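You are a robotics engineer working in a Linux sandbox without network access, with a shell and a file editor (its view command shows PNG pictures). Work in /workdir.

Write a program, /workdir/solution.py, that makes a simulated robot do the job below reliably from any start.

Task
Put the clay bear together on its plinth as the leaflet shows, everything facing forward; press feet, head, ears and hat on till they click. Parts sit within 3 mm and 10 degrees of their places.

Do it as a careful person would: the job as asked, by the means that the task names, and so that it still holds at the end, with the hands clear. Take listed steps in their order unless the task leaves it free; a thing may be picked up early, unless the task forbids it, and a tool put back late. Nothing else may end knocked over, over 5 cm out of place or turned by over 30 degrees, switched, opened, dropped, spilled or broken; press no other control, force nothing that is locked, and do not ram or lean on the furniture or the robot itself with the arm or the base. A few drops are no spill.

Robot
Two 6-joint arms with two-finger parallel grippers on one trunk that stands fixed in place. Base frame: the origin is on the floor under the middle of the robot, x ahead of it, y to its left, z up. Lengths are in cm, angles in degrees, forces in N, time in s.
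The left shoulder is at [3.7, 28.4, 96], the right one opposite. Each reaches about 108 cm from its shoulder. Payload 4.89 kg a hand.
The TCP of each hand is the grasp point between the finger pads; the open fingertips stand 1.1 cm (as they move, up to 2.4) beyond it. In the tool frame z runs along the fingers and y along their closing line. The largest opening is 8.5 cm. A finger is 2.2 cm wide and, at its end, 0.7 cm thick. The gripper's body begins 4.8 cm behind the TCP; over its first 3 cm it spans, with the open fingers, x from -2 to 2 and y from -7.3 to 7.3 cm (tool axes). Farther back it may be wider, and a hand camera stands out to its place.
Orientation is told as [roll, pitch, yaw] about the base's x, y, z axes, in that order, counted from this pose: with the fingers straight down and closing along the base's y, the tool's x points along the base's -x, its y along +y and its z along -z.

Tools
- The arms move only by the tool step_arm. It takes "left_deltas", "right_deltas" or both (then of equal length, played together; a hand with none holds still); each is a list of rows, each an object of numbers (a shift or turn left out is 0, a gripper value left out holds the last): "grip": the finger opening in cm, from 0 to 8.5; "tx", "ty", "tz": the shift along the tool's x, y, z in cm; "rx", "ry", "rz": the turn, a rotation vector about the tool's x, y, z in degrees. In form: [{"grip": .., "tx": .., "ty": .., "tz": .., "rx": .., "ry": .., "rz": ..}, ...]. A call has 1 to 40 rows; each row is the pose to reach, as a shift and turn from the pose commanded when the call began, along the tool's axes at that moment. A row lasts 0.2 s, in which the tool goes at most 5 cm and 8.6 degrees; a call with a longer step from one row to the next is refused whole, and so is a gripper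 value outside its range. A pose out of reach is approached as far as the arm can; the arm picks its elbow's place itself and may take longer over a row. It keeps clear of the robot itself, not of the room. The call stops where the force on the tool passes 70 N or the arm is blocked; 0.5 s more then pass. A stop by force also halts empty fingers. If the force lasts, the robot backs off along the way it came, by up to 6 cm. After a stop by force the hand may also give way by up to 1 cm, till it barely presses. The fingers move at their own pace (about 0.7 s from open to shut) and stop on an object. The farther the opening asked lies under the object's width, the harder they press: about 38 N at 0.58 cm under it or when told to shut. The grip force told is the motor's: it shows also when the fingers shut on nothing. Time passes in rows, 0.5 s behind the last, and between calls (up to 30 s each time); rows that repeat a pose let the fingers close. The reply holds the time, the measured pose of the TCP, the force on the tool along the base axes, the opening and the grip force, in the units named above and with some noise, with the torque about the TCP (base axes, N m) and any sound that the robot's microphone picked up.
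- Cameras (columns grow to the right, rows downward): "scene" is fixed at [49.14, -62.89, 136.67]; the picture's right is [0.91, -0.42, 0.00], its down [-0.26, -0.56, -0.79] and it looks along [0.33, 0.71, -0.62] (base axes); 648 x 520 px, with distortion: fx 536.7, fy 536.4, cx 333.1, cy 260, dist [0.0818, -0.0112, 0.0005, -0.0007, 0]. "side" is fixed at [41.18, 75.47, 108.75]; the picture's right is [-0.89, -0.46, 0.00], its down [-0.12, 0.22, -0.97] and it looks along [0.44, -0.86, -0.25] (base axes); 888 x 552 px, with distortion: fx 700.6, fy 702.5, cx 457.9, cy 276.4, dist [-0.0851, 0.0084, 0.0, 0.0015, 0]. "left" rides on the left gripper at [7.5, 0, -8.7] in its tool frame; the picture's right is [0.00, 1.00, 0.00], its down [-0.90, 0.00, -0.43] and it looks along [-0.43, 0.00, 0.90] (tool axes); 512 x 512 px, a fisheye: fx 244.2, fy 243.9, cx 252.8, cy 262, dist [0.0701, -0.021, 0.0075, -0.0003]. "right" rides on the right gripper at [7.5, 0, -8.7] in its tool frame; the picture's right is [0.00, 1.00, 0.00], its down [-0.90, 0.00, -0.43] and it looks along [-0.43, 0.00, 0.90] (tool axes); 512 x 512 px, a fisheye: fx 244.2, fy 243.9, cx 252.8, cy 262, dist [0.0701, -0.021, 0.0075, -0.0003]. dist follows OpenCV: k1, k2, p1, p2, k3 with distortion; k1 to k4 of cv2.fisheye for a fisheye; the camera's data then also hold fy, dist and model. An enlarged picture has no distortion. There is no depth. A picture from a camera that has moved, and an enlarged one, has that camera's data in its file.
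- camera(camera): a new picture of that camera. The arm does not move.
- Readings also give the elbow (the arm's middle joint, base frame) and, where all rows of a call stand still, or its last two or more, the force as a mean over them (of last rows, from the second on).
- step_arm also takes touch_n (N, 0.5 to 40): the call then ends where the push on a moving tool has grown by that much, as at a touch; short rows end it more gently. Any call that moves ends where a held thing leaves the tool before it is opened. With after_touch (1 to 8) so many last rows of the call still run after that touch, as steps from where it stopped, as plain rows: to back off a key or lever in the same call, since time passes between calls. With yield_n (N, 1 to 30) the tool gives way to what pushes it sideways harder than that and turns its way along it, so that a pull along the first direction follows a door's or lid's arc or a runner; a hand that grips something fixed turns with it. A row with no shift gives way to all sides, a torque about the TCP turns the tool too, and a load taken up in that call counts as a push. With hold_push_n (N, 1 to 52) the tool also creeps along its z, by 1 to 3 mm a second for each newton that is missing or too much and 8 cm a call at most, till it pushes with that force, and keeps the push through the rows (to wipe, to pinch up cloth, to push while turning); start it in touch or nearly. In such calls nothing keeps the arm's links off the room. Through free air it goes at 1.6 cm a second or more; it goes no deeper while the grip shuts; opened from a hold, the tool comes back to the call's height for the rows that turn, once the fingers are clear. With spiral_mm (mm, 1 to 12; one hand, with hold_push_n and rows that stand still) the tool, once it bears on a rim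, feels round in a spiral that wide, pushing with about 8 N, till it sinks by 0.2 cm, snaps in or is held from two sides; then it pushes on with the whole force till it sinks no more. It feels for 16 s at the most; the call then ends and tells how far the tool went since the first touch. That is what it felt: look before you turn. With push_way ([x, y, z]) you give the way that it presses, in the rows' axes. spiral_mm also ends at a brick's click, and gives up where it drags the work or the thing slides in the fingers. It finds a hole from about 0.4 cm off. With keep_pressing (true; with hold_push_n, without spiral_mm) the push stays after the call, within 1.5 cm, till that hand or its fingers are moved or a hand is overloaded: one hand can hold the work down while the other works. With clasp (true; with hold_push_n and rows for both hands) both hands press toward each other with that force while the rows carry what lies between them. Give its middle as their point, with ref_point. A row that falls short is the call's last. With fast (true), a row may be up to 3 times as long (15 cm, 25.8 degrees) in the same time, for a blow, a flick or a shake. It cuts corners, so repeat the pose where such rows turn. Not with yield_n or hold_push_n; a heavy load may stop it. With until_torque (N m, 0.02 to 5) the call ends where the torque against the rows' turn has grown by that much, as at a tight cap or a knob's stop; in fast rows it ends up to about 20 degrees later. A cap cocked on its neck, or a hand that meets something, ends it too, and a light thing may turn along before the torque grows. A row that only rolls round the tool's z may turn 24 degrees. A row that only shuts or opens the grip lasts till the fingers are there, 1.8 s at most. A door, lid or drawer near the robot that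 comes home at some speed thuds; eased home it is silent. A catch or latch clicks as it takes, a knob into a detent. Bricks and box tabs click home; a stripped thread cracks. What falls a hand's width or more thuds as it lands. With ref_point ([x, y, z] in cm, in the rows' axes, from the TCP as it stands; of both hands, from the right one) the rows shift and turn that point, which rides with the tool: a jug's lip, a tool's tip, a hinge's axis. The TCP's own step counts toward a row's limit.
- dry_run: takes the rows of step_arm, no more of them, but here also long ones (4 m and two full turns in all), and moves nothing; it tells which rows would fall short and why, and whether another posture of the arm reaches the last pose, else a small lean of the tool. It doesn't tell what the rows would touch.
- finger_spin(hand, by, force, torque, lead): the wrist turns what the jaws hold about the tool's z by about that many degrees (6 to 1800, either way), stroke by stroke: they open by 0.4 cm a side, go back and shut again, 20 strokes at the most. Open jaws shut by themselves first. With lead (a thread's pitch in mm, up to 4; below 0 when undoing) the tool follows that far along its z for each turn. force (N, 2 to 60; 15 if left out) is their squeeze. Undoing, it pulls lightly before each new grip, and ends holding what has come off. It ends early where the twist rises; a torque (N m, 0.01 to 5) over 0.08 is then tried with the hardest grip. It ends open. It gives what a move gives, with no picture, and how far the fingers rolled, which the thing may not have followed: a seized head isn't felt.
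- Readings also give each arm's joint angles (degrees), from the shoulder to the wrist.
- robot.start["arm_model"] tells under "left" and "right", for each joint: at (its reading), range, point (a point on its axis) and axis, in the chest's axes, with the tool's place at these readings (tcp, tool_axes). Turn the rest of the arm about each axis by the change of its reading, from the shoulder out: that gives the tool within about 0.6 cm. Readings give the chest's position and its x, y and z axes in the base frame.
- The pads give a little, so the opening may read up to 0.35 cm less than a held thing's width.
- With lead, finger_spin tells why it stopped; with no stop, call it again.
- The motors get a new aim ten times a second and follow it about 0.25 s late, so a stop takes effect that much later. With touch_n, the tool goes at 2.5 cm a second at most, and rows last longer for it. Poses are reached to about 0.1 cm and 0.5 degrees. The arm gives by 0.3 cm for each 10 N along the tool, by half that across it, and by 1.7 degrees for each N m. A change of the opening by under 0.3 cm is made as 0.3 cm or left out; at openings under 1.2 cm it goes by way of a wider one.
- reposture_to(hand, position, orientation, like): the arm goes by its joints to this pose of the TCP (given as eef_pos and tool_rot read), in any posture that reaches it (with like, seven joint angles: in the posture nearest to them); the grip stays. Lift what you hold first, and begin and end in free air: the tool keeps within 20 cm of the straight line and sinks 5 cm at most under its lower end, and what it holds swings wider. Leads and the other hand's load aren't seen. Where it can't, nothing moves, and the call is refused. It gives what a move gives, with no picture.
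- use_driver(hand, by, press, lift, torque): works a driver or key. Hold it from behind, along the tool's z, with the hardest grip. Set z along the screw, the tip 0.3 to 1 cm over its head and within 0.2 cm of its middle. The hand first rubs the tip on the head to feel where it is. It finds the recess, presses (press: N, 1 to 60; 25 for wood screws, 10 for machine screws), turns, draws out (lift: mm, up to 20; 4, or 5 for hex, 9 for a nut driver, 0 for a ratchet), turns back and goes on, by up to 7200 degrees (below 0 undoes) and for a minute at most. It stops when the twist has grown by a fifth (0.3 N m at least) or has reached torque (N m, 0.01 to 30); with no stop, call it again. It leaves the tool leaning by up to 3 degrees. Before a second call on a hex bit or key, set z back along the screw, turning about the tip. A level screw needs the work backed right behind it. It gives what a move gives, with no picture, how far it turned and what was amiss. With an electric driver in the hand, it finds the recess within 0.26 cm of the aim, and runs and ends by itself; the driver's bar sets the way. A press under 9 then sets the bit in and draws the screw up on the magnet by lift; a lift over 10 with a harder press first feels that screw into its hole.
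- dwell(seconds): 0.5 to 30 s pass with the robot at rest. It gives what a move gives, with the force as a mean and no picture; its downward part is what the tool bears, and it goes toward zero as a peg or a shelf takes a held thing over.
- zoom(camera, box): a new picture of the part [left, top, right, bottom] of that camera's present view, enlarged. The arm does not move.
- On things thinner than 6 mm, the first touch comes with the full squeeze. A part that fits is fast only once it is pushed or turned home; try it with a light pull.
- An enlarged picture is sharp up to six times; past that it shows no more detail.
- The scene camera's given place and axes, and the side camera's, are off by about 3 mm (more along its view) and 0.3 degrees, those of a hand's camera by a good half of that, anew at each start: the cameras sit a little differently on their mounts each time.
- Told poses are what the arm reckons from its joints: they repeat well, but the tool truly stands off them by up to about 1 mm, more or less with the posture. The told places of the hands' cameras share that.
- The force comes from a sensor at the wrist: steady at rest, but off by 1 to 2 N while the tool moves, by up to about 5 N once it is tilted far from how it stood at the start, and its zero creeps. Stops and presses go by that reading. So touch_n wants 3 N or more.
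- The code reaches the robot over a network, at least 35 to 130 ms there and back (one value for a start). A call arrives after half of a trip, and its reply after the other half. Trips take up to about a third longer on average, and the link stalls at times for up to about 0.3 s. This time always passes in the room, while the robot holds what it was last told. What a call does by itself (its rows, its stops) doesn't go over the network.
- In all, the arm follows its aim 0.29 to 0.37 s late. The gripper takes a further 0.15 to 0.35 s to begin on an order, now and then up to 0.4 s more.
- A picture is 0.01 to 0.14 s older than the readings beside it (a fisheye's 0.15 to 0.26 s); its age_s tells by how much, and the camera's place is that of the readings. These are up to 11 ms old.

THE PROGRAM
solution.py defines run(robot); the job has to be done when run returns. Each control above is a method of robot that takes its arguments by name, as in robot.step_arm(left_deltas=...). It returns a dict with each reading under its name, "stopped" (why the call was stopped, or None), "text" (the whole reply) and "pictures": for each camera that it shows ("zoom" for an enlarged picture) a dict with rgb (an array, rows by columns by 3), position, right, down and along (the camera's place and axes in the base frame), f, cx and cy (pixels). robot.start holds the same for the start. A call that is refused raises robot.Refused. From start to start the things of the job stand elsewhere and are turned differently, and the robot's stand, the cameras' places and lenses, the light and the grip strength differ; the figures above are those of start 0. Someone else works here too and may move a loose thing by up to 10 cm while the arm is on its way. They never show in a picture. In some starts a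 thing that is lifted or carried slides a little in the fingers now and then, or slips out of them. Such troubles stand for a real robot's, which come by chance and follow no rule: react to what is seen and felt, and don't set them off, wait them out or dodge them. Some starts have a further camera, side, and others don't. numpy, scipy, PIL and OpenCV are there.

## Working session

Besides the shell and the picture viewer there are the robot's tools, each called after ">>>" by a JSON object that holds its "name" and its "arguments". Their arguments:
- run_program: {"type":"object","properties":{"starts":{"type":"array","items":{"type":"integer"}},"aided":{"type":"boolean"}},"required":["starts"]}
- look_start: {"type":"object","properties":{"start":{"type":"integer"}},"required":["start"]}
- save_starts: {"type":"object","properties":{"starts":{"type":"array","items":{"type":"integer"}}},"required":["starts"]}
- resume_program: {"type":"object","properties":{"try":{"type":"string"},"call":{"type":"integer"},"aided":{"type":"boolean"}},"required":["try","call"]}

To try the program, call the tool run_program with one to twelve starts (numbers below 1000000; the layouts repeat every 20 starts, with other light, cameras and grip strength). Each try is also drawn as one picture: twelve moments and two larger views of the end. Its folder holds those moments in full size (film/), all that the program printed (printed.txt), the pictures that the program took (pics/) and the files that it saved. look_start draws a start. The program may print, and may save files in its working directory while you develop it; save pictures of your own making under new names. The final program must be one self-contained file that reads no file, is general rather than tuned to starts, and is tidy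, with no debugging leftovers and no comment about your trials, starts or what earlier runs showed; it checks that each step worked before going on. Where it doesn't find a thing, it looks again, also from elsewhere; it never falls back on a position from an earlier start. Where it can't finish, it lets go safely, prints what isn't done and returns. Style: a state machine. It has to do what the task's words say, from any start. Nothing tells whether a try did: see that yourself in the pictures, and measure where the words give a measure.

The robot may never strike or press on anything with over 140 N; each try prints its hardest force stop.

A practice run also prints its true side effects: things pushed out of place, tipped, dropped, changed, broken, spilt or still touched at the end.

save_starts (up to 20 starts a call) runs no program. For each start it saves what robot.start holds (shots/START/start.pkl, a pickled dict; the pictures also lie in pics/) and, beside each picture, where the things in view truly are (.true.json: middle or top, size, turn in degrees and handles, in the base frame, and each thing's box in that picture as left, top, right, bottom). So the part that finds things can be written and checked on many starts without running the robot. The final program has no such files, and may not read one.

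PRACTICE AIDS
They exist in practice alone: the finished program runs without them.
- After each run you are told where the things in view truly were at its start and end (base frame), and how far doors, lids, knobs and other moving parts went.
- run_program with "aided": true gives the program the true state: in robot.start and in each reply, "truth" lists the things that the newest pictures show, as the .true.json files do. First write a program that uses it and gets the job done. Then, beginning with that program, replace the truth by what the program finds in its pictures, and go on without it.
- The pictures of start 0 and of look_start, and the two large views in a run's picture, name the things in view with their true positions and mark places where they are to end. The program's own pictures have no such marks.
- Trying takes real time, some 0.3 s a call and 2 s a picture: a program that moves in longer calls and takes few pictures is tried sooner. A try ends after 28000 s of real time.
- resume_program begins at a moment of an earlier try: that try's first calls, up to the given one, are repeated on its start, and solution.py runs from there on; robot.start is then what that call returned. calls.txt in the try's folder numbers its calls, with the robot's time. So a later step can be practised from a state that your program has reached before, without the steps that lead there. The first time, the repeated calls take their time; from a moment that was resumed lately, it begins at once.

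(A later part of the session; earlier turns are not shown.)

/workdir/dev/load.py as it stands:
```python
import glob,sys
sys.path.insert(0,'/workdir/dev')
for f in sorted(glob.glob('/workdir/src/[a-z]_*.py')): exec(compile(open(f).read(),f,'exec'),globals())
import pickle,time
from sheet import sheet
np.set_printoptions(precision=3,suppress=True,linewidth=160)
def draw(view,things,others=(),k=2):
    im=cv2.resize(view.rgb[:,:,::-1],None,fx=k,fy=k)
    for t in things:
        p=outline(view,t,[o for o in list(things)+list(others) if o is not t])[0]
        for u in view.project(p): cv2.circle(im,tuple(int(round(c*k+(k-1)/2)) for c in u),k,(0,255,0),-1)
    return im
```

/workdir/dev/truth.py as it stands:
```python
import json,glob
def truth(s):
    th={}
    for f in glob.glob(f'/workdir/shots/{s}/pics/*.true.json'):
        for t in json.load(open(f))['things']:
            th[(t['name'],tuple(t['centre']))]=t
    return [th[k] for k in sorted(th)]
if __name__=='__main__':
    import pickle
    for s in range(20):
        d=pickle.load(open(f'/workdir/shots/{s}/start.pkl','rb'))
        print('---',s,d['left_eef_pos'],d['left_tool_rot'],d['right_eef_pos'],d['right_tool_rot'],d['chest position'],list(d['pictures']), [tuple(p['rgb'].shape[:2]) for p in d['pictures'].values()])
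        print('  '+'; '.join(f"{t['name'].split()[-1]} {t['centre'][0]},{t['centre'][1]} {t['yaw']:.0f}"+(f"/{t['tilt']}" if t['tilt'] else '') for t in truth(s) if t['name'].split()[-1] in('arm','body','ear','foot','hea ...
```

```bash
cd /workdir; cat src/a_geometry.py src/b_shapes.py src/g_room.py; cat dev/p1.py
```

```text
"""Put the clay bear together on its plinth, in the order of the leaflet.

Every part has a measured 3D shape.  Its pose, on the table, in the fingers or on
the figure, comes from fitting that shape's outline to the hand cameras' pictures.
A planner picks the arm, the grip and a free way; a state machine runs the steps.

Lengths are in cm, angles in degrees unless a name says otherwise, poses are 4x4.
A part's own frame has x across, -y to its front and z up from its underside.
"""
import copy
import itertools
from collections import Counter
from dataclasses import dataclass, field
from enum import Enum

import cv2
import numpy as np
from scipy.linalg import block_diag
from scipy.ndimage import gaussian_filter1d
from scipy.spatial import ConvexHull
from scipy.spatial.distance import cdist
from scipy.spatial.transform import Rotation

# ------------------------------------------------------------------ geometry

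X, Y, Z = np.eye(3)


def rotation(vector_rad):
    return cv2.Rodrigues(np.asarray(vector_rad, float))[0]


def rotation_vector(R):
    return Rotation.from_matrix(R[:3, :3]).as_rotvec()


def turn(axis, degrees):
    return rotation(np.radians(degrees) * np.asarray(axis, float))


def pose(R=None, at=(0, 0, 0)):
    T = np.eye(4)
    if R is not None:
        T[:3, :3] = R
    T[:3, 3] = at
    return T


def inverse(T):
    return pose(T[:3, :3].T, -T[:3, :3].T @ T[:3, 3])


def apply(T, points):
    return np.asarray(points) @ T[:3, :3].T + T[:3, 3]


def shifted(T, by):
    return pose(T[:3, :3], T[:3, 3] + by)


def backed(T, cm):
    """A pose of the tool, drawn back along its fingers."""
    return shifted(T, -cm * T[:3, 2])


def turned(T, R, about):
    return pose(R @ T[:3, :3], about + R @ (T[:3, 3] - about))


def length(v):
    return float(np.linalg.norm(v))


def unit(v):
    return np.asarray(v, float) / (length(v) + 1e-12)


def angle(a, b):
    return float(np.degrees(np.arccos(np.clip(unit(a) @ unit(b), -1, 1))))


def twist(A, B):
    """The angle of the turn that takes pose A to pose B."""
    return float(np.degrees(np.arccos(np.clip((np.sum(A[:3, :3] * B[:3, :3]) - 1) / 2, -1, 1))))


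def aligning(a, b):
    """The shortest turn that takes direction a to direction b."""
    return turn(unit(np.cross(a, b)), angle(a, b))


def between(A, B, share):
    R = A[:3, :3] @ rotation(share * rotation_vector(A[:3, :3].T @ B[:3, :3]))
    return pose(R, A[:3, 3] + share * (B[:3, 3] - A[:3, 3]))


def distance(A, B):
    return length(A[:3, 3] - B[:3, 3])


def straight(A, B, cm):
    """The poses on the line from A to B, at most so many cm apart."""
    n = int(max(distance(A, B) / cm, twist(A, B) / 5)) + 1
    return [between(A, B, (i + 1) / n) for i in range(n)]


def heading(degrees):
    return turn(Z, degrees)[:, 0]


def bearing(v):
    return float(np.degrees(np.arctan2(v[1], v[0])))


# -------------------------------------------------------------------- shapes

class Solid:
    """A convex piece.  Its ink names the colour channel in which it stands out."""

    def __init__(self, ink, points):
        self.ink, self.points = ink, np.asarray(points, float)
        self.planes = np.unique(ConvexHull(self.points).equations.round(5), axis=0)
        self.centre = (self.points.min(0) + self.points.max(0)) / 2
        self.radius = float(np.linalg.norm(self.points - self.centre, axis=1).max())

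    def moved(self, T):
        return Solid(self.ink, apply(T, self.points))

    def hides(self, points, eye, shrink):
        """Which points have this piece between them and the eye."""
        rays = eye - points
        off = np.linalg.norm(np.cross(self.centre - points, rays), axis=1)
        near = off < (self.radius + 0.1) * np.linalg.norm(rays, axis=1)
        hidden = np.zeros(len(points), bool)
        if near.any():
            height = points[near] @ self.planes[:, :3].T + self.planes[:, 3] + shrink
            rate = rays[near] @ self.planes[:, :3].T + 1e-12
            meet = -height / rate
            hidden[near] = np.where(rate < 0, meet, 0).max(1) < np.where(rate > 0, meet, 1).min(1)
        return hidden

    def skin(self, step):
        """Points spread over the surface, about a step apart."""
        corners = self.points[ConvexHull(self.points).simplices]
        found = []
        for a, b, c in corners:
            n = int(max(length(b - a), length(c - a), length(c - b)) / step * 1.5) + 1
            i, j = np.triu_indices(n + 1)
            found.append(a + np.outer(i, b - a) / n + np.outer(n - j, c - a) / n)
        found = np.vstack(found)
        return found[np.unique((found / step).round(), axis=0, return_index=True)[1]]


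@dataclass
class Mark:
    """A painted patch or the mouth of a hole: its rim, and points inside with their areas."""
    ink: str
    painted: bool
    rim: np.ndarray
    rim_normals: np.ndarray
    inside: np.ndarray
    inside_normals: np.ndarray
    areas: np.ndarray


class Shape:
    def __init__(self, solids, marks=(), step=0.25):
        self.solids, self.marks = solids, list(marks)
        self.points = np.vstack([s.points for s in solids])
        self.centre = (self.points.min(0) + self.points.max(0)) / 2
        self.radius = float(np.linalg.norm(self.points - self.centre, axis=1).max())
        self.skin = np.vstack([s.skin(step) for s in solids])
        self.corners = self.points[ConvexHull(self.points).vertices]
        self.sparse = self.skin[np.unique((self.skin / 0.9).round(), axis=0, return_index=True)[1]]

    def unpainted(self):
        shape = copy.copy(self)
        shape.marks = [mark for mark in self.marks if not mark.painted]
        return shape


def oval(a, b, power, sides):
    t = np.arange(sides) * 2 * np.pi / sides
    r = (abs(np.cos(t)) ** power + abs(np.sin(t)) ** power) ** (-1 / power)
    return np.c_[a * r * np.cos(t), b * r * np.sin(t)]


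def loft(a, b, power, profile, sides=40):
    """A rounded-oval section, scaled at each height as the profile's (z, scale) pairs say."""
    section = oval(a, b, power, sides)
    return np.vstack([np.c_[section * scale, np.full(sides, z)] for z, scale in profile])


def block(centre, half, yaw=0):
    return np.array(list(itertools.product((-1, 1), repeat=3))) * half @ turn(Z, yaw).T + centre


def peg(radius, height):
    return loft(radius, radius, 2, [(0, 1), (height - 0.08, 1), (height, 1 - 0.06 / radius)], 20)


def patch(solid, facing, across, z, half_across, half_z, painted=True):
    """An elliptic mark on the side of the solid that faces this way."""
    facing = np.asarray(facing, float)
    side = abs(np.cross(Z, facing))
    planes = solid.planes[solid.planes[:, :3] @ facing > 0.01]

    def onto(flat):
        base = np.outer(flat[:, 0] + across, side) + np.outer(flat[:, 1] + z, Z)
        out = -(base @ planes[:, :3].T + planes[:, 3]) / (planes[:, :3] @ facing)
        return base + np.outer(out.min(1) + 0.012, facing), planes[out.argmin(1), :3]

    rim = oval(half_across, half_z, 2, 28)
    inside, normals = onto(np.vstack([rim[::2] * 0.8, rim[::3] * 0.5, rim[::7] * 0.2]))
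    areas = np.pi * half_across * half_z / len(inside) / np.maximum(normals @ facing, 0.4)
    return Mark("-red", painted, *onto(rim), inside, normals, areas)


def mouth(ink, outline, z, facing):
    """The mouth of a hole in a flat top or underside."""
    rim = np.c_[outline, np.full(len(outline), z)]
    normals = np.tile(facing, (len(rim), 1))
    areas = np.full(len(rim), ConvexHull(outline).volume / len(rim))
    return Mark(ink, False, rim, normals, rim * (0.6, 0.6, 1), normals, areas)


PLINTH_RADIUS, PLINTH_TOP, POST_TOP, POST_Y = 6.4, 1.8, 10.3, 0.4
FOOT_PEG, FOOT_PEG_HEIGHT = (2.2, -3.92), 0.72
BODY_HEIGHT, BODY_SIDE, DOWEL_Z, DOWEL_END = 5.6, 2.8, 4.1, 4.8
ARM_HOLE_Z, ARM_HALF = 2.8, 0.7
COLLAR_HEIGHT, HEAD_HEIGHT, HEAD_PEG_X, HEAD_PEG_HEIGHT = 0.9, 4.6, 2.1, 0.69
LEAFLET_HALF, LEAFLET_SLOPE = 21, np.array([0, 13.5, 26.45])


def make_shapes():
    square = np.array([(-0.48, -0.48), (0.48, -0.48), (0.48, 0.48), (-0.48, 0.48)])
    post = np.vstack([block((0, POST_Y, z), (half, half, 0))
                      for z, half in ((PLINTH_TOP, 0.45), (POST_TOP - 0.2, 0.45), (POST_TOP, 0.31))])
    disc = loft(PLINTH_RADIUS, PLINTH_RADIUS, 2,
                [(0, 0.975), (0.16, 1), (PLINTH_TOP - 0.16, 1), (PLINTH_TOP, 0.975)], 80)
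    plinth = Shape([Solid("-light", disc), Solid("any", post)]
                   + [Solid("light", peg(0.28, FOOT_PEG_HEIGHT) + (s * FOOT_PEG[0], FOOT_PEG[1], PLINTH_TOP))
                      for s in (-1, 1)], step=0.35)

    lump = Solid("red", loft(1.3, 1.6, 2.38, [
        (0, 0.9), (0.08, 0.965), (0.21, 1), (0.95, 1), (1.2, 0.977), (1.45, 0.9), (1.65, 0.776),
        (1.8, 0.626), (1.9, 0.47), (1.96, 0.31), (2, 0.08)]))
    foot = Shape([lump], [patch(lump, -Y, 0, 0.61, 0.505, 0.365), patch(lump, -Y, 0, 1.315, 0.18, 0.19),
                          patch(lump, -Y, -0.54, 1.165, 0.18, 0.19), patch(lump, -Y, 0.54, 1.165, 0.18, 0.19),
                          mouth("-red", oval(0.31, 0.31, 2, 20), 0, -Z)])

    trunk = Solid("red", loft(BODY_SIDE, 2.4, 2.32, [(0, 0.825), (1, 1), (4.63, 0.993), (BODY_HEIGHT, 0.757)], 56))
    dowels = [Solid("any", peg(0.28, DOWEL_END - 2.75) @ turn(Y, 90 * s).T + (2.75 * s, 0, DOWEL_Z)) for s in (-1, 1)]
    body = Shape([trunk] + dowels, [patch(trunk, -Y, 0, 2.555, 2.015, 2.07),
                                    mouth("-red", square, BODY_HEIGHT, Z), mouth("-red", square, 0, -Z)], step=0.3)

    limb = Solid("red", loft(0.71, 1.15, 2.97, [
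        (0, 0.8), (0.1, 0.95), (0.3, 0.995), (0.6, 1), (3, 0.92), (3.3, 0.885), (3.55, 0.783),
        (3.75, 0.616), (3.85, 0.46), (3.9, 0.22)]))
    arm = Shape([limb], [patch(limb, s * X, 0, 0.91, 0.6, 0.57) for s in (-1, 1)]
                + [patch(limb, s * X, 0, ARM_HOLE_Z, 0.355, 0.355, painted=False) for s in (-1, 1)])

    ring = loft(2.1, 2.1, 2, [(0, 0.94), (0.13, 1), (0.77, 1), (COLLAR_HEIGHT, 0.94)], 56)
    collar = Shape([Solid("blue", ring), Solid("yellow", block((0, -2.56, 0.45), (0.31, 0.39, 0.25)))]
                   + [Solid("blue", block((0.93 * s, -2.33, 0.45), (0.57, 0.4, 0.38), -5.4 * s)) for s in (-1, 1)],
                   [mouth("-blue", square, COLLAR_HEIGHT, Z), mouth("-blue", square, 0, -Z)])

    skull = Solid("red", loft(3.5, 2.3, 2.8, [
        (0, 0.635), (0.04, 0.724), (0.16, 0.815), (0.36, 0.892), (0.61, 0.95), (0.9, 0.987), (1.22, 1),
        (3.76, 1), (3.99, 0.992), (4.19, 0.97), (4.36, 0.934), (4.49, 0.886), (4.57, 0.83), (HEAD_HEIGHT, 0.764)], 56))
    head = Shape([skull] + [Solid("-red", peg(0.25, HEAD_PEG_HEIGHT) + (s * HEAD_PEG_X, 0, HEAD_HEIGHT))
                            for s in (-1, 0, 1)],
                 [patch(skull, -Y, 1.31 * s, 2.75, 0.745, 0.47) for s in (-1, 1)]
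                 + [patch(skull, -Y, 2.025 * s, 1.61, 0.49, 0.39) for s in (-1, 1)]
                 + [mouth("-red", square, 0, -Z)], step=0.3)

    lobe = Solid("red", loft(0.985, 0.67, 2.47, [
        (0, 0.935), (0.95, 1), (1.25, 0.975), (1.5, 0.875), (1.68, 0.742), (1.83, 0.563), (1.93, 0.37), (1.98, 0.17)]))
    ear = Shape([lobe], [patch(lobe, s * Y, 0, 0.945, 0.54, 0.558) for s in (-1, 1)]
                + [mouth("-red", oval(0.28, 0.28, 2, 20), 0, -Z)], step=0.2)

    t = np.linspace(0.15, np.pi - 0.15, 8)
    hat = Shape([Solid("yellow", loft(0.9, 0.9, 2, [(0, 1), (1.03, 1), (3.05, 0.195)], 36)),
                 Solid("-yellow", loft(0.415, 0.415, 2, np.c_[3.3 - 0.415 * np.cos(t), np.sin(t)], 16))],
                [mouth("-yellow", oval(0.28, 0.28, 2, 20), 0, -Z)], step=0.2)

    board = block((0, 0.1, 0), (LEAFLET_HALF, 0.1, 0))
    leaflet = Shape([Solid("any", np.vstack([board, board + LEAFLET_SLOPE]))], step=1.2)
    return dict(plinth=plinth, foot=foot, body=body, arm=arm, collar=collar, head=head, ear=ear, hat=hat,
                leaflet=leaflet)


SHAPES = make_shapes()


@dataclass(eq=False)
class Thing:
    kind: str
    pose: np.ndarray
    shape: Shape = None
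    sure: bool = False

    def __post_init__(self):
        self.shape = self.shape or SHAPES[self.kind]

    @property
    def centre(self):
        return apply(self.pose, self.shape.centre)

    @property
    def corners(self):
        return apply(self.pose, self.shape.corners)

    def at(self, T):
        return Thing(self.kind, T, self.shape, self.sure)


def strayed(a, b):
    """How far apart two poses of a part are, with 20 degrees counting as a cm."""
    return length(a.centre - b.centre) + twist(a.pose, b.pose) / 20


def without(things, one):
    return [thing for thing in things if thing is not one]


@dataclass(frozen=True, eq=False)
class Slot:
    """A peg on a parent: its root, the way a part goes onto it, its length, and the mouth of the part's hole."""
    name: str
    kind: str
    parent: str
    root: tuple
    way: np.ndarray
    travel: float
    clicks: bool
    mouth: tuple = (0, 0, 0)

    @property
    def seat(self):
        return pose(None, np.subtract(self.root, self.mouth))

    @property
    def on_post(self):
        return self.root[:2] == (0, POST_Y)

    @property
    def sideways(self):
        return self.way @ Z > -0.5

    @property
    def tip(self):
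        return self.root - self.travel * self.way


def leaflet_steps():
    """The slots in the leaflet's order.  Left and right are the bear's own."""
    sides = (("left", 1), ("right", -1))

    def on_post(kind, z, clicks=False):
        return [Slot(kind, kind, "plinth", (0, POST_Y, z), -Z, POST_TOP - z, clicks)]

    def on_head(name, kind, x):
        return Slot(name, kind, "head", (x, 0, HEAD_HEIGHT), -Z, HEAD_PEG_HEIGHT, True)

    return ([Slot(side + " foot", "foot", "plinth", (s * FOOT_PEG[0], FOOT_PEG[1], PLINTH_TOP), -Z,
                  FOOT_PEG_HEIGHT, True) for side, s in sides]
            + on_post("body", PLINTH_TOP)
            + [Slot(side + " arm", "arm", "body", (s * BODY_SIDE, 0, DOWEL_Z), -s * X, DOWEL_END - BODY_SIDE,
                    False, (-s * ARM_HALF, 0, ARM_HOLE_Z)) for side, s in sides]
            + on_post("collar", PLINTH_TOP + BODY_HEIGHT)
            + on_post("head", PLINTH_TOP + BODY_HEIGHT + COLLAR_HEIGHT, clicks=True)
            + [on_head(side + " ear", "ear", s * HEAD_PEG_X) for side, s in sides]
            + [on_head("hat", "hat", 0)])


SLOTS = {slot.name: slot for slot in leaflet_steps()}
COLOURS = dict(foot="red", body="red", arm="red", head="red", ear="red", collar="blue", hat="yellow")
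FRONTED = ("foot", "body", "head")

# The directions in a part that can point down when it lies about, the likeliest first.
HAT_FLANK = turn(X, 12) @ Y
RESTS = dict(foot=(-Z, Z, X, -X, Y, -Y), body=(-Z, Z, Y, -Y), arm=(-Z, X, Y), head=(-Z, Y, -Y, X, -X, Z),
             ear=(-Y, -Z, X), collar=(-Z,), hat=(HAT_FLANK, Y, -Z))

# Those on which it is safe to lay it down.
STEADY = dict(foot=(-Z, X, -X), body=(-Z, Y, -Y), arm=(-Z, X), head=(-Z, Y, -Y), ear=(-Z, -Y), collar=(-Z,),
              hat=(-Z, HAT_FLANK))

# The turns that leave a part looking the same.
HALF_TURN = pose(turn(Z, 180))
SYMMETRIES = {kind: [np.eye(4)] for kind in COLOURS}
SYMMETRIES["arm"] = [np.eye(4), HALF_TURN]
SYMMETRIES["hat"] = [pose(turn(Z, a)) for a in range(0, 360, 90)]

# How a part can be held: the closing axis, the width, and the heights on its axis that the pads should cover.
GRIPS = dict(foot=[(X, 2.6, (0.5, 0.75, 0.95)), (Y, 3.2, (0.5, 0.75, 0.95))],
             body=[(Y, 4.8, (3.1, 3.8, 4.5)), (X, 5.6, (1.4, 2.0, 2.6))],
             arm=[(Y, 2.25, (1.8, 2.3, 2.8)), (X, 1.4, (1.8, 2.3, 2.8))],
             collar=[(X, 4.2, (0.45, 0.6, 0.75))],
             head=[(Y, 4.6, (2.2, 2.9, 3.6)), (X, 7.0, (1.8, 2.5, 3.2))],
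             ear=[(Y, 1.34, (0.85, 1.0, 1.15)), (X, 1.97, (0.85, 1.0, 1.15))],
             hat=[(X, 1.8, (0.5, 0.75, 1.0))])


def resting(kind, down, yaw, x, y, level):
    """A part that lies on a level with this direction of it down and its middle over x, y."""
    shape = SHAPES[kind]
    R = turn(Z, yaw) @ (turn(X, 180) if down @ Z > 0.99 else aligning(down, -Z))
    middle = R @ shape.centre
    return Thing(kind, pose(R, (x - middle[0], y - middle[1], level - (shape.corners @ R[2]).min())))


def settled(thing, level):
    """A part that is let go on a level, once it has tipped onto its nearest side."""
    down = min(RESTS.get(thing.kind, [-Z]), key=lambda down: thing.pose[2, :3] @ down)
    pivot = thing.corners[thing.corners[:, 2].argmin()]
    thing = thing.at(turned(thing.pose, aligning(thing.pose[:3, :3] @ down, -Z), pivot))
    return thing.at(shifted(thing.pose, (level - thing.corners[:, 2].min()) * Z))


# ------------------------------------------------------------------- the room

WORK_RADIUS = 56


class Room:
    """What is known of the table and the things on it."""

    def __init__(self):
        self.level = self.plinth = None
        self.mounted = {}  # slot name -> pose of the part in the plinth's frame
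        self.loose, self.leaflets = [], []
        self.unclear = []  # places of things that are seen but not yet made out
        self.ground = []  # places that are known to be table

    def part(self, name):
        return self.plinth if name == "plinth" else Thing(SLOTS[name].kind, self.plinth.pose @ self.mounted[name])

    def figure(self, but=None):
        return [self.part(name) for name in ("plinth", *self.mounted) if name != but] if self.plinth else []

    def things(self):
        return self.figure() + self.loose + self.leaflets

    def near(self, point, but=None):
        """The things that may stand in a close view of this point."""
        return [thing for thing in without(self.figure() + self.loose, but) if length(thing.centre - point) < 18]

    def seat(self, slot):
        return self.part(slot.parent).pose @ slot.seat

    def way(self, slot):
        return self.part(slot.parent).pose[:3, :3] @ slot.way

    def note(self, slot, part, seated):
        """Keep a part as mounted.  One that is seated can only be turned about its peg."""
        T = part.pose
        if seated:
            seat, way = self.seat(slot), self.way(slot)
            spin = min((rotation_vector(T @ S @ inverse(seat)) for S in SYMMETRIES[slot.kind]), key=length) @ way
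            T = turned(seat, rotation(spin * way), apply(seat, slot.mouth))
        self.mounted[slot.name] = inverse(self.plinth.pose) @ T

    def due(self):
        """The open slots of the leaflet's first unfinished step."""
        todo = [slot for slot in SLOTS.values() if slot.name not in self.mounted]
        return [slot for slot in todo if slot.kind == todo[0].kind]

    def lacks(self, colour):
        """Whether a part of this colour is still to be found."""
        wanted = sum(COLOURS[slot.kind] == colour for slot in SLOTS.values())
        return sum(COLOURS.get(thing.kind) == colour and thing.sure for thing in self.loose) \
            + sum(COLOURS[SLOTS[name].kind] == colour for name in self.mounted) < wanted

    def misfit(self, slot, part):
        """How a part stands to its seat: cm still to go, cm beside the peg, degrees turned."""
        seat, way = self.seat(slot), self.way(slot)
        off = apply(seat, slot.mouth) - min((apply(part.pose @ S, slot.mouth) for S in SYMMETRIES[slot.kind]),
                                            key=lambda mouth: -mouth @ way)
        turned_by = angle(seat[:3, 2], part.pose[:3, 2]) if slot.kind == "hat" else \
            min(twist(seat, part.pose @ S) for S in SYMMETRIES[slot.kind])
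        return float(off @ way), length(off - (off @ way) * way), turned_by

    def on_peg(self, slot, part):
        to_go, beside, turned_by = self.misfit(slot, part)
        return -0.5 < to_go < slot.travel - 0.25 and beside < 0.4 and turned_by < 40

    def space(self, but=None, arms=(), fine=False):
        """What a hand has to keep clear of, but for one loose part or slot.  Off the work area it stays high."""
        balls = [(np.zeros((0, 3)), 0), *arms, (np.reshape(self.unclear, (-1, 3)), 4.5)]
        for things, margin in ((self.figure(but), 0.08), (without(self.loose, but), 0.4), (self.leaflets, 1.3)):
            balls += [(apply(t.pose, t.shape.skin if fine else t.shape.sparse), margin + 0.3 * (not fine))
                      for t in things]
        if self.plinth:
            fence = itertools.product(np.arange(-20, 41, 8), (-WORK_RADIUS - 10, WORK_RADIUS + 10), (5, 15))
            balls.append((np.array(list(fence)) + self.plinth.pose[:3, 3], 10))
        return Space(self.level or 0, np.vstack([points for points, _ in balls]),
                     np.concatenate([np.broadcast_to(radius, len(points)) for points, radius in balls]))

    def free_spots(self, part):
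        """A few open places on the table, the handiest first."""
        ground = np.float32([place[:2] for place in self.ground])
        hull = cv2.convexHull(ground)
        grid = itertools.product(*(np.arange(low, high + 1, 2.0) for low, high in zip(ground.min(0), ground.max(0))))
        spots = np.array([spot for spot in grid if cv2.pointPolygonTest(hull, spot, True) > -1]).reshape(-1, 2)
        taken = np.vstack([apply(thing.pose, thing.shape.sparse) for thing in without(self.things(), part)])
        clear = cdist(spots, taken[:, :2]).min(1)
        score = np.minimum(clear, 12) - 0.1 * np.linalg.norm(spots - part.centre[:2], axis=1) \
            - 0.25 * abs(spots[:, 0] - 68) - 100 * (clear < part.shape.radius + 1)
        found = []
        while len(found) < 4 and len(spots) and score.max() > -50:
            found.append(spots[score.argmax()])
            score[np.linalg.norm(spots - found[-1], axis=1) < 9] = -100
        return found


exec(open('/workdir/dev/load.py').read())
from truth import truth
import json
class FakeRobot:
    def __init__(s,n): s.start=pickle.load(open(f'/workdir/shots/{n}/start.pkl','rb'))
def true_thing(t):
    k=t['name'].split()[-1]
    if k=='ear': return resting('ear',-Y,t['yaw'],*t['centre'][:2],73.5)
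    if k=='hat': return resting('hat',HAT_FLANK,t['yaw'],*t['centre'][:2],73.5)
    return resting(k,-Z,t['yaw'],*t['centre'][:2],73.5)
PL={2:(76.8,1),7:(81.8,11),18:(76.8,-4)}
def setup(n):
    r=FakeRobot(n); rd=dict(r.start); H=[Hand(r,s,rd) for s in('left','right')]; room=Room(); room.level=73.5
    T=truth(n); p=[t['centre'][:2] for t in T if 'plinth' in t['name']] or [PL[n]]
    room.plinth=Thing('plinth',pose(turn(Z,-90),(*p[0],73.5)))
    room.loose=[true_thing(t) for t in T if t['name'].split()[-1] in COLOURS and t['centre'][1]>-50]
    V=[View(r.start['pictures'][k],np.eye(4),tool_pose(r.start,k),8.5) for k in('left','right')]
    room.leaflets=find_leaflets(V,73.5); room.ground=[t.centre for t in room.loose+[room.plinth]]
    for h in H: put(h,h.rest,8.5)
    return room,H
def put(h,T,w=None):
    h.readings[h.side+'_eef_pos']=T[:3,3].tolist(); h.readings[h.side+'_tool_rot']=Rotation.from_matrix(T[:3,:3]@FINGERS_DOWN).as_euler('xyz',degrees=True).tolist()
    if w is not None: h.readings[h.side+'_width']=w
def play(room,H,say=print):
    P=Planner(room,H); moves=0
    while room.due() and moves<22:
        t=time.time(); p=P.next_move(); t1=time.time(); moves+=1
        if not p: say('  NO PLAN',room.due()[0].name); return False,moves
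        h=p.hand; o=P.other(h); put(o,o.rest,8.5); G=p.part.pose@p.grasp
        r1=P.route(h,backed(G,STANDOFF),p.width+1); put(h,shifted(G,LIFT*Z),p.width); room.loose.remove(p.part)
        if p.slot:
            h.held=p.part.at(inverse(p.grasp)@inverse(p.symmetry)); S=P.sighting(h,p.slot); T=h.placing(room.seat(p.slot)); ok=P.can_mount(h,p.slot)
            r2=S is not None and P.route(h,S,p.width)
            if S is not None: put(h,S)
            r3=P.route(h,shifted(T,-(p.slot.travel+HOVER)*room.way(p.slot)),p.width)
            room.mounted[p.slot.name]=inverse(room.plinth.pose)@room.seat(p.slot)
        else:
            h.held=p.part.at(inverse(p.grasp)); T=h.placing(p.goal); r2=r3=P.route(h,shifted(T,LIFT*Z),p.width); room.loose.append(settled(p.part.at(p.goal),73.5)); S=T; ok=True
        h.held=None; put(h,backed(T,STANDOFF),p.width+.5)
        tip=apply(p.grasp,fingertip(p.width)*Z)
        say(f"  {p.slot.name if p.slot else 'RESTAGE '+p.part.kind:12s} {h.side:5s} c={p.cost:.1f} w={p.width} lean {angle(G[:3,2],-Z):.0f}/{angle(T[:3,2],-Z):.0f} tip {tip.round(2)} cam_z {T[2,0]:.1f} q {h.arm.solve(G).round()[[2,4,5]]} {h.arm.solve(T).round()[[2,4,5]]} rows {[len(r) if r else 'FAIL' for r in (r1,r2,r3)]} {'' if ok else 'CANT'} {t1-t:.1f}s {time.time()-t1:.1f}s")
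    return not room.due(),moves
if __name__=='__main__':
    for n in map(int,sys.argv[1:]):
        room,H=setup(n); print('start',n,room.plinth.pose[:2,3],[(l.pose[:2,3].round(1).tolist(),round(bearing(l.pose[:3,0]))) for l in room.leaflets]); play(room,H)
```

```bash
cd /workdir; cat src/i_job.py
```

```text
# ---------------------------------------------------------- the state machine

State = Enum("State", "SURVEY CALIBRATE EXAMINE CHOOSE APPROACH GRASP ALIGN INSERT SEAT PRESS RELEASE INSPECT "
                      "TAMP SET_DOWN REVIEW RECOVER FINISH DONE")

# Where the hands look over the table from: ahead of the chest, out to the side, turned, leaning.
LOOKOUTS = ((62, 20, 0, 22), (52, 24, -15, 28), (72, 24, -25, 12), (60, 36, 0, 22), (46, 18, 0, 10))
MOST_TROUBLES, MOST_STEPS = 16, 420
TOLERANCE_CM, TOLERANCE_DEGREES = 0.3, 10
ON_CHAMFER, ENTERED = 0.12, 0.38


def search_pattern(spacing):
    """A honeycomb of points round the origin, the nearest first."""
    points = [(i + j / 2, j * 0.866) for i in range(-2, 3) for j in range(-2, 3) if abs(i + j) <= 2]
    return spacing * np.array(sorted(points, key=lambda point: (round(np.hypot(*point), 1), -abs(point[0]))))


@dataclass
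class Doubt:
    """A patch of colour whose part is not yet made out for sure."""
    colour: str
    at: np.ndarray
    views: list
    guess: Thing = None
    looks: int = 0


class Job:
    """Each state is a method that does one step, checks it, and gives the next state."""

    def __init__(self, robot):
        readings = dict(robot.start)
        self.robot, self.room = robot, Room()
        self.hands = [Hand(robot, side, readings) for side in ("left", "right")]
        self.planner = Planner(self.room, self.hands)
        self.plan = None
        self.doubts = []
        self.clicked = set()  # the slots whose parts were heard to click
        self.corrections, self.flaws = Counter(), {}
        self.setbacks = self.troubles = self.aims = 0

    def run(self):
        state = State.SURVEY
        for step in itertools.count():
            if state is State.DONE:
                return
            try:
                state = getattr(self, state.name.lower())()
            except (Trouble, self.robot.Refused) as trouble:
                print(f"{state.name.lower()}: {trouble}")
                self.troubles, self.setbacks = self.troubles + 1, self.setbacks + 1
                state = State.DONE if state is State.FINISH else State.RECOVER
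            if (self.troubles > MOST_TROUBLES or step > MOST_STEPS) and state is not State.DONE:
                state = State.FINISH

    # Moving and looking

    def travel(self, hand, goal, width=None, then=()):
        """Take a hand by a free way to a pose, and on through further poses."""
        way = self.planner.route(hand, goal, hand.width if width is None else width)
        if way is None:
            raise Trouble(f"no free way for the {hand.side} hand")
        stopped = hand.follow(way + list(then), grip=None if hand.held else width)
        self.check_hold(hand)
        if stopped:
            raise Trouble(stopped)

    def check_hold(self, hand):
        if hand.held and (not hand.pinches or abs(hand.width - self.plan.width) > 0.6):
            kind, hand.held = hand.held.kind, None
            raise Trouble(f"the {kind} has slipped")

    def make_room_for(self, hand):
        other = self.planner.other(hand)
        if distance(other.pose, other.rest) > 2:
            self.travel(other, other.rest, WIDEST)

    def look_from(self, hands, point, bearings, lean, reach, but=()):
        """Bring one of the hands to where it sees a point.  Gives that hand, or None."""
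        for hand, T in self.planner.viewpoints(hands, point, bearings, lean, reach, but):
            self.make_room_for(hand)
            self.travel(hand, T, WIDEST)
            return hand
        return None

    def fit_figure(self, at, views, degrees, cm, reaches, others=()):
        """The plinth, with what is on it, fitted to the views from this place and turn on the table."""
        room = self.room
        start = pose(turn(Z, bearing(at[:3, 0])), (at[0, 3], at[1, 3], room.level or at[2, 3]))
        riders = [Thing(SLOTS[name].kind, start @ T) for name, T in room.mounted.items()]
        prior = leeway((0.05, 0.05, degrees), (cm, cm, 0.04 if room.level else cm))
        return fit(Thing("plinth", start), views, prior, others, reaches, riders)

    def find_figure(self, wides):
        """Find the plinth in the hands' present views, whether it has been moved or not."""
        room, found = self.room, []
        levels = [room.level] if room.level else self.robot.start["chest position"][2] + np.arange(-40, -4, 2)
        for place in plinth_places(wides, levels):
            plinth, _ = fit(Thing("plinth", pose(None, place)), wides,
                            leeway(0.1, (2, 2, 0.05 if room.level else 2)), reaches=(1.5, 1, 0.5, 0.3))
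            views = [hand.close_up(plinth.corners) for hand in self.hands
                     if hand.aimed().sees(apply(plinth.pose, plinth.shape.sparse)).mean() > 0.4]
            yaws = ([bearing(room.plinth.pose[:3, 0])] if room.plinth else []) + plinth_yaws(plinth, views)
            for rank, yaw in enumerate(yaws if views else []):
                start = pose(turn(Z, yaw), plinth.pose[:3, 3])
                fitted, agreement = self.fit_figure(start, views, 5, 0.5, THOROUGH[:-2])
                unmoved = room.plinth and distance(fitted.pose, room.plinth.pose) < 0.6
                found.append((agreement - 0.02 * rank + 0.15 * bool(unmoved), fitted))
            if max((score for score, _ in found), default=0) > 0.35:
                room.plinth = max(found, key=lambda pair: pair[0])[1]
                room.level = room.level or room.plinth.pose[2, 3]
                room.ground.append(room.plinth.pose[:3, 3])
                return
        raise Trouble("the plinth is not in sight")

    def track(self, views, name, degrees):
        """Bring the figure's pose, and that of one part of it, up to date.  Gives whether it is still there."""
        room = self.room
        plinth, agreement = self.fit_figure(room.plinth.pose, views, degrees, 0.3, ROUGH, room.loose)
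        if agreement < 0.3 or distance(plinth.pose, room.plinth.pose) > 1:
            return False
        room.plinth = self.fit_figure(plinth.pose, views, min(degrees, 0.5), 0.1, FINE, room.loose)[0]
        if name != "plinth":
            part, agreement = fit(room.part(name), views, leeway((0.3, 0.3, 2), 0.03), room.figure(but=name), FINE)
            if agreement > 0.25:
                room.mounted[name] = inverse(room.plinth.pose) @ part.pose
        return True

    def see_hold(self, hand):
        """The held part as a close picture shows it, or None."""
        load = hand.load()
        view = hand.close_up(load.corners, 1.5)
        view.held = []
        return find_held(load, view, self.room.near(load.centre))

    def look_round(self):
        """Views of the whole figure from its two sides."""
        room, views = self.room, []
        for hand in sorted(self.hands, key=lambda hand: -distance(hand.pose, hand.rest)):
            bearings = [-yaw * hand.outward for yaw in (35, 20, 50, 0)]
            if self.look_from([hand], apply(room.plinth.pose, SLOTS["collar"].root), bearings, 45, 27, but=SHAPES):
                views.append(hand.close_up(np.vstack([thing.corners for thing in room.figure()])))
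        if not views or not self.track(views, "plinth", 2):
            raise Trouble("the figure is no longer where it stood")
        return views

    def level_at(self, at):
        on_plinth = length((at - self.room.plinth.pose[:3, 3])[:2]) < PLINTH_RADIUS - 0.5
        return self.room.level + PLINTH_TOP * on_plinth

    def make_out(self, doubt):
        """Settle what a patch of colour is, as far as its views allow.  Gives whether that is sure."""
        room = self.room
        room.loose = without(room.loose, doubt.guess)
        doubt.guess = identify(doubt.views[-3:], doubt.colour, doubt.at, self.level_at(doubt.at), room.things())
        if doubt.guess:
            doubt.at = doubt.guess.centre
            room.loose.append(doubt.guess)
            room.ground.append(doubt.at)
        return bool(doubt.guess and doubt.guess.sure)

    # Getting to know the table

    def survey(self):
        """Look over the table with both hands: find the figure, the leaflets and the loose parts."""
        room = self.room
        ahead, out, yaw, lean = LOOKOUTS[max(0, self.setbacks - 1) % len(LOOKOUTS)]
        for hand in sorted(self.hands, key=lambda hand: -distance(hand.pose, hand.rest)):
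            R = turn(Z, yaw * hand.outward) @ turn(Y, -lean) @ FINGERS_DOWN
            self.travel(hand, pose(R, np.add(self.robot.start["chest position"], (ahead, out * hand.outward, 10))),
                        WIDEST)
            hand.album = []
        wides = [hand.wide() for hand in self.hands]
        self.find_figure(wides)
        room.leaflets = find_leaflets(wides, room.level) or room.leaflets
        room.loose = [thing for thing in room.loose
                      if thing.sure and lies_there(thing, wides, room.near(thing.centre, thing))]
        self.doubts, tried = [], []
        for wide in wides:
            while spot := next((spot for spot in spots(wide, room.level, room.things()) if room.lacks(spot[0])
                                and length(spot[1] - room.plinth.centre) < WORK_RADIUS
                                and all(length(spot[1] - at) > 2.5 for at in tried)), None):
                colour, at = spot
                tried.append(at)
                doubt = Doubt(colour, at, [hand.close_up(at[None], 4.5) for hand in self.hands
                                           if hand.aimed().shows_well(at)])
                if not self.make_out(doubt):
                    self.doubts.append(doubt)
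        return State.CALIBRATE if self.hands[0].mount is None else State.EXAMINE

    def calibrate(self):
        """Learn how each camera sits on its hand, from the views so far and three more of the plinth."""
        room, views = self.room, []
        for hand in sorted(self.hands, key=lambda hand: -distance(hand.pose, hand.rest)):
            for yaw, lean, reach in ((40, 35, 27), (-70, 30, 24), (0, 10, 20)):
                bearings = [share * yaw * hand.outward for share in (1, 0.7, 0.4)]
                if self.look_from([hand], room.plinth.centre, bearings, lean, reach):
                    views.append(hand.close_up(room.plinth.corners))
        things = [settled(thing, self.level_at(thing.centre)) for thing in room.loose]
        (plinth, *things), mounts = calibrate([settled(room.plinth, room.level)] + things,
                                              [hand.album for hand in self.hands])
        for hand, mount in zip(self.hands, mounts):
            for view in hand.album:
                view.correct(mount)
        if len(views) < 3 or min(fit(plinth, [view], RESTING, things, FINE)[1] for view in views) < 0.35:
            raise Trouble("the views of the plinth disagree")
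        room.plinth, room.level = plinth, plinth.pose[2, 3]
        for hand, mount in zip(self.hands, mounts):
            hand.mount, hand.album = mount, []
        for old, new in zip(room.loose, things):
            old.pose = new.pose
        self.doubts = [doubt for doubt in self.doubts if not self.make_out(doubt)]
        return State.EXAMINE

    def examine(self):
        """Look from close by at a part that is not made out for sure, toward its front or back."""
        room = self.room
        self.doubts = [doubt for doubt in self.doubts if doubt.guess or room.lacks(doubt.colour)
                       and all(length((thing.centre - doubt.at)[:2]) > 2.5 for thing in room.loose)]
        room.unclear = [doubt.at for doubt in self.doubts if not doubt.guess and doubt.colour != "yellow"]
        if not self.doubts:
            return State.CHOOSE
        doubt = min(self.doubts, key=lambda doubt: (doubt.guess is None, length(doubt.at - room.plinth.centre)))
        front = doubt.guess.pose[:3, 1] if doubt.guess else X
        seen_along = [(doubt.at - view.eye)[:2] for view in doubt.views]
        bearings = sorted(range(-110, 111, 20), key=lambda b: abs(b) / 300 - abs(heading(b) @ front)
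                          + sum(angle(heading(b)[:2], along) < 25 for along in seen_along[2:]))
        hands = sorted(self.hands, key=lambda hand: -hand.outward * doubt.at[1])
        hand = self.look_from(hands, doubt.at, bearings, 35 if doubt.looks != 1 else 10, 23)
        doubt.looks += 1
        if hand:
            doubt.views.append(hand.close_up(doubt.at[None], 4.5))
        if self.make_out(doubt) or doubt.looks > (2 if doubt.guess else 0):
            self.doubts = without(self.doubts, doubt)
        return State.EXAMINE

    # Taking a part

    def choose(self):
        """Plan the leaflet's next step."""
        due = self.room.due()
        if not due:
            return State.REVIEW
        if not any(part.kind == due[0].kind for part in self.room.loose):
            raise Trouble(f"no {due[0].kind} in sight")
        self.planner.caprice = 0.5 * max(0, self.setbacks - 1)
        self.plan = self.planner.next_move()
        if not self.plan:
            self.room.loose = [part for part in self.room.loose if part.kind != due[0].kind]
            raise Trouble(f"no way to take the {due[0].kind}")
        return State.APPROACH

    def approach(self):
        """Stop short of the part and see exactly how it lies."""
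        room, plan = self.room, self.plan
        hand, part = plan.hand, plan.part
        engaged = plan.slot and room.on_peg(plan.slot, part)
        self.make_room_for(hand)
        self.travel(hand, backed(part.pose @ plan.grasp, STANDOFF),
                    plan.width + (SLACK_ON_FIGURE if engaged else SLACK_ON_TABLE))
        view, others = hand.close_up(part.corners, 1.5), room.near(part.centre, part)
        seen, agreement = fit(part, [view], LYING if engaged else RESTING, others)
        if agreement < 0.4:
            seen, agreement = fit(part, [view], ASKEW, others, (1.0,) + THOROUGH)
        if agreement < 0.35 or paint_evidence(seen, view, others) < -0.2:
            room.loose = without(room.loose, part)
            raise Trouble(f"the {part.kind} is no longer as it lay")
        changed = length(seen.centre - part.centre) > 0.6 or twist(seen.pose, part.pose) > 10
        part.pose = seen.pose
        return State.CHOOSE if changed else State.GRASP

    def grasp(self):
        """Go down to the part, shut the fingers on it, and see how it sits between them."""
        room, plan = self.room, self.plan
        hand, part = plan.hand, plan.part
        T = part.pose @ plan.grasp
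        room.loose = without(room.loose, part)
        hand.follow(straight(hand.pose, backed(T, 2.5), 1) + straight(backed(T, 2.5), T, 0.3) + [T] * 2, touch_n=4)
        if distance(hand.pose, T) > 0.3:
            raise Trouble(f"something is in the fingers' way to the {part.kind}")
        hand.grip(0)
        if not hand.pinches or abs(hand.width - plan.width) > 0.4:
            raise Trouble(f"the fingers did not shut on the {part.kind}")
        view, others = hand.close_up(part.corners), room.near(part.centre)
        (seen, agreement), (turned_part, better) = (fit(part, [view], prior, others) for prior in (UNTURNED, RESTING))
        seen = turned_part if better > agreement + 0.2 else seen if agreement > 0.25 else part
        hand.hold(seen.at(seen.pose @ inverse(plan.symmetry)))
        hand.sounds, self.aims = [], 0
        if plan.slot and room.on_peg(plan.slot, part):
            return State.SEAT
        hand.line(shifted(hand.pose, LIFT * Z))
        self.check_hold(hand)
        return State.ALIGN if plan.slot else State.SET_DOWN

    # Putting it on

    def entry(self, gap):
        """The pose of the tool that holds the part this far before the tip of its peg."""
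        slot = self.plan.slot
        return shifted(self.plan.hand.placing(self.room.seat(slot)), -(slot.travel + gap) * self.room.way(slot))

    def depth(self):
        """How far the held part is on its peg."""
        return self.plan.slot.travel - self.room.misfit(self.plan.slot, self.plan.hand.load())[0]

    def look_at_joint(self):
        """A picture of the held part and the figure."""
        hand = self.plan.hand
        return hand.close_up(np.vstack([hand.load().corners, self.room.part(self.plan.slot.parent).corners]))

    def align(self):
        """Sight the peg past the held part, then bring the part to just before it and look again."""
        room, hand, slot = self.room, self.plan.hand, self.plan.slot
        self.aims += 1
        sighting = self.planner.sighting(hand, slot) if self.aims < 6 and self.planner.can_mount(hand, slot) else None
        if sighting is None:
            return State.SET_DOWN
        self.travel(hand, sighting)
        expected, seen = hand.load(), self.see_hold(hand)
        if not seen:
            print(f"the {slot.kind} is not to be made out in the fingers")
            return State.SET_DOWN
        hand.hold(seen)
        far = self.look_at_joint()
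        if not self.track([far], slot.parent, 2):
            self.find_figure([each.wide() for each in self.hands])
            return State.ALIGN
        if strayed(seen, expected) > 0.5:
            return State.ALIGN
        hover = self.entry(0.4)
        self.travel(hand, self.entry(HOVER), then=straight(self.entry(HOVER), hover, 0.4) + [hover] * 2)
        slid = self.aims < 4 and strayed(self.see_hold(hand) or hand.load(), hand.load()) > 0.15 + 0.1 * self.aims
        if slid or not self.track([far, self.look_at_joint()], slot.parent, 0.05):
            hand.line(self.entry(HOVER))
            return State.ALIGN
        return State.INSERT

    def peck(self, offset):
        """Try the part lightly on its peg, so far off the place that was seen.  Gives how deep it went."""
        hand, slot = self.plan.hand, self.plan.slot
        way = self.room.way(slot)
        across = unit(np.cross(way, hand.load().centre - hand.aimed().eye))
        before = shifted(self.entry(0.3), offset[0] * np.cross(across, way) + offset[1] * across)
        goal = shifted(before, (0.9 if slot.sideways else 1.4) * way)
        hand.line(before, 0.3)
        hand.follow(straight(before, goal, 0.13) + [goal], touch_n=4 if slot.sideways else 7)
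        if not slot.sideways and ON_CHAMFER < self.depth() < ENTERED:
            hand.line(goal, 0.13, touch_n=12)
        self.check_hold(hand)
        if slot.sideways and not self.track([self.look_at_joint()], slot.parent, 1):
            return None
        return self.depth()

    def insert(self):
        """Feel for the peg round the place that was seen, till the part sinks onto it."""
        hand, slot = self.plan.hand, self.plan.slot
        offsets, depths = search_pattern(0.2 if slot.on_post else 0.14), []
        for offset in offsets[:7 if self.aims < 2 else None]:
            if (depth := self.peck(offset)) is None:
                break
            depths.append(depth)
            if max(depths) - min(0, np.median(depths)) > ENTERED:
                if depth < max(depths):
                    self.peck(offsets[np.argmax(depths)])
                return State.SEAT
        hand.line(shifted(hand.pose, -(HOVER + max(0, self.depth())) * self.room.way(slot)), 0.5)
        return State.ALIGN

    def seat(self):
        """Slide the part along its peg till it meets its seat."""
        hand, slot = self.plan.hand, self.plan.slot
        way, to_go = self.room.way(slot), slot.travel - self.depth()
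        if to_go > 0.2 or slot.sideways:
            close = shifted(hand.pose, max(0, to_go - 0.7) * way)
            goal = shifted(hand.pose, (to_go + (0.12 if slot.sideways else 0.6)) * way)
            hand.follow(straight(hand.pose, close, 0.4) + straight(close, goal, 0.13) + [goal] * 2,
                        touch_n=4 if slot.sideways else 7)
        return State.PRESS if slot.clicks else State.RELEASE

    def push_to_click(self, hand, way, to_go):
        """Push harder and harder till there is a click."""
        seated = shifted(hand.pose, to_go * way)
        for force in (18, 26, 34):
            if not hand.clicked:
                hand.line(shifted(seated, (0.4 + 0.06 * force) * way), 0.12, touch_n=force)

    def press(self):
        slot = self.plan.slot
        self.push_to_click(self.plan.hand, self.room.way(slot), slot.travel - self.depth())
        return State.RELEASE

    def let_go(self, hand, slack):
        """Open the fingers a little and draw them back.  Gives the part where it was let go."""
        part, hand.held = hand.load(), None
        hand.grip(hand.width + slack)
        hand.line(backed(hand.pose, STANDOFF), 0.5, touch_n=8)
        return part

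    def release(self):
        room, hand, slot = self.room, self.plan.hand, self.plan.slot
        part = self.let_go(hand, SLACK_ON_FIGURE)
        (self.clicked.add if hand.clicked else self.clicked.discard)(slot.name)
        room.note(slot, part, seated=hand.clicked)
        return State.INSPECT

    def measure(self, slot, views):
        """A mounted part as the views show it, or None if it is not there."""
        room = self.room
        starts = [room.part(slot.name), Thing(slot.kind, room.seat(slot))]
        along = 0.03 if slot.name in self.clicked else 0.15
        prior = leeway(4, along if slot.sideways else (0.05, 0.05, along))
        part, agreement = max((fit(start, views, prior, room.figure(but=slot.name)) for start in starts),
                              key=lambda pair: pair[1])
        return part if agreement > 0.25 else None

    def judge(self, slot, part):
        """Gives whether a part stays as it is.  One that does not sit right, and can be moved, counts as loose again."""
        room = self.room
        if not part or not room.on_peg(slot, part):
            del room.mounted[slot.name]
            raise Trouble(f"the {slot.name} is not on its peg")
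        to_go, beside, turned_by = room.misfit(slot, part)
        off = max(np.hypot(to_go, beside) / TOLERANCE_CM, turned_by / TOLERANCE_DEGREES)
        verdict = f"the {slot.name} is {10 * to_go:.1f} mm short and {turned_by:.0f} degrees off"
        self.flaws[slot.name] = verdict if off > 1 else None
        if off < 0.7 or slot.name in self.clicked or self.corrections[slot.name] > 2:
            room.note(slot, part, seated=True)
            return True
        print(verdict)
        del room.mounted[slot.name]
        self.corrections[slot.name] += 1
        part.sure = True
        room.loose.append(part)
        return False

    def inspect(self):
        """See whether the part that was just let go sits where it should."""
        room, hand, slot = self.room, self.plan.hand, self.plan.slot
        view = hand.close_up(np.vstack([room.part(slot.name).corners, room.part(slot.parent).corners]))
        self.track([view], slot.parent, 0.3)
        part = self.measure(slot, [view])
        if not part:
            part = room.part(slot.name) if slot.name in self.clicked else self.measure(slot, self.look_round())
        if not self.judge(slot, part):
            return State.CHOOSE
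        print(f"the {slot.name} is on")
        self.setbacks = 0
        return State.TAMP if slot.clicks and slot.name not in self.clicked else State.CHOOSE

    def tamp(self):
        """Press from above, with shut fingers, on a part that has not clicked in the grip."""
        slot = self.plan.slot
        part = self.room.part(slot.name)
        hand, T = self.planner.pressing(part, self.room.space(but=slot.name, fine=True))
        if hand:
            self.make_room_for(hand)
            self.travel(hand, shifted(T, LIFT * Z), 0)
            hand.sounds = []
            hand.line(shifted(T, -0.8 * Z), 0.2, touch_n=5)
            self.push_to_click(hand, -Z, 0)
            hand.line(shifted(T, LIFT * Z))
            if hand.clicked:
                self.clicked.add(slot.name)
        return State.CHOOSE

    def set_down(self):
        """Lay the held part on the table."""
        room, plan = self.room, self.plan
        hand = plan.hand
        hand.hold(self.see_hold(hand) or hand.load())
        goal = self.planner.setting_down(hand, None if plan.slot else plan.goal)
        if goal is None:
            raise Trouble(f"no place for the {hand.held.kind}")
        self.lower(hand, hand.placing(goal))
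        part = settled(self.let_go(hand, SLACK_ON_TABLE), room.level)
        room.loose.append(part)
        self.setbacks += bool(plan.slot)
        return State.CHOOSE

    def lower(self, hand, T):
        """Bring the hand over a pose and down till it, or what it holds, meets the table."""
        self.travel(hand, shifted(T, LIFT * Z))
        above = shifted(T, 0.8 * Z)
        hand.follow(straight(hand.pose, above, 0.5) + straight(above, shifted(T, -0.1 * Z), 0.13)
                    + [shifted(T, -0.1 * Z)] * 2, touch_n=3)

    # The end, and mishaps

    def review(self):
        """Measure once more the parts that the head does not lock on the post."""
        views = self.look_round()
        right = [self.judge(slot, self.measure(slot, views)) for slot in SLOTS.values() if not slot.on_post]
        return State.FINISH if all(right) else State.CHOOSE

    def free(self, hand):
        """Leave a hand empty and drawn back, with what it held on the table if there is a way there."""
        if hand.held and hand.pinches:
            try:
                goal = self.planner.setting_down(hand)
                if goal is not None:
                    self.lower(hand, hand.placing(goal))
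            except Trouble:
                hand.line(shifted(hand.pose, (self.room.level - hand.pose[2, 3]) * Z), 0.4, touch_n=4)
        hand.held = None
        if distance(hand.pose, hand.rest) > 2 and hand.width < WIDEST - 0.3:
            hand.grip(hand.width + SLACK_ON_TABLE)
            if hand.arm.solve(backed(hand.pose, 4)) is not None:
                hand.line(backed(hand.pose, 4), 0.5, touch_n=8)

    def recover(self):
        for hand in self.hands:
            self.free(hand)
        return State.SURVEY

    def finish(self):
        """Say what is not done, if anything, and take the hands away."""
        undone = [f"the {name} is not on" if name not in self.room.mounted else
                  f"the {name} has not clicked" if slot.clicks and name not in self.clicked else self.flaws.get(name)
                  for name, slot in SLOTS.items()]
        print("Not done: " + "; ".join(filter(None, undone)) if any(undone) else "The bear is put together.")
        for hand in sorted(self.hands, key=lambda hand: -distance(hand.pose, hand.rest)):
            self.free(hand)
            self.travel(hand, hand.rest, WIDEST)
        return State.DONE


def run(robot):
    Job(robot).run()
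```

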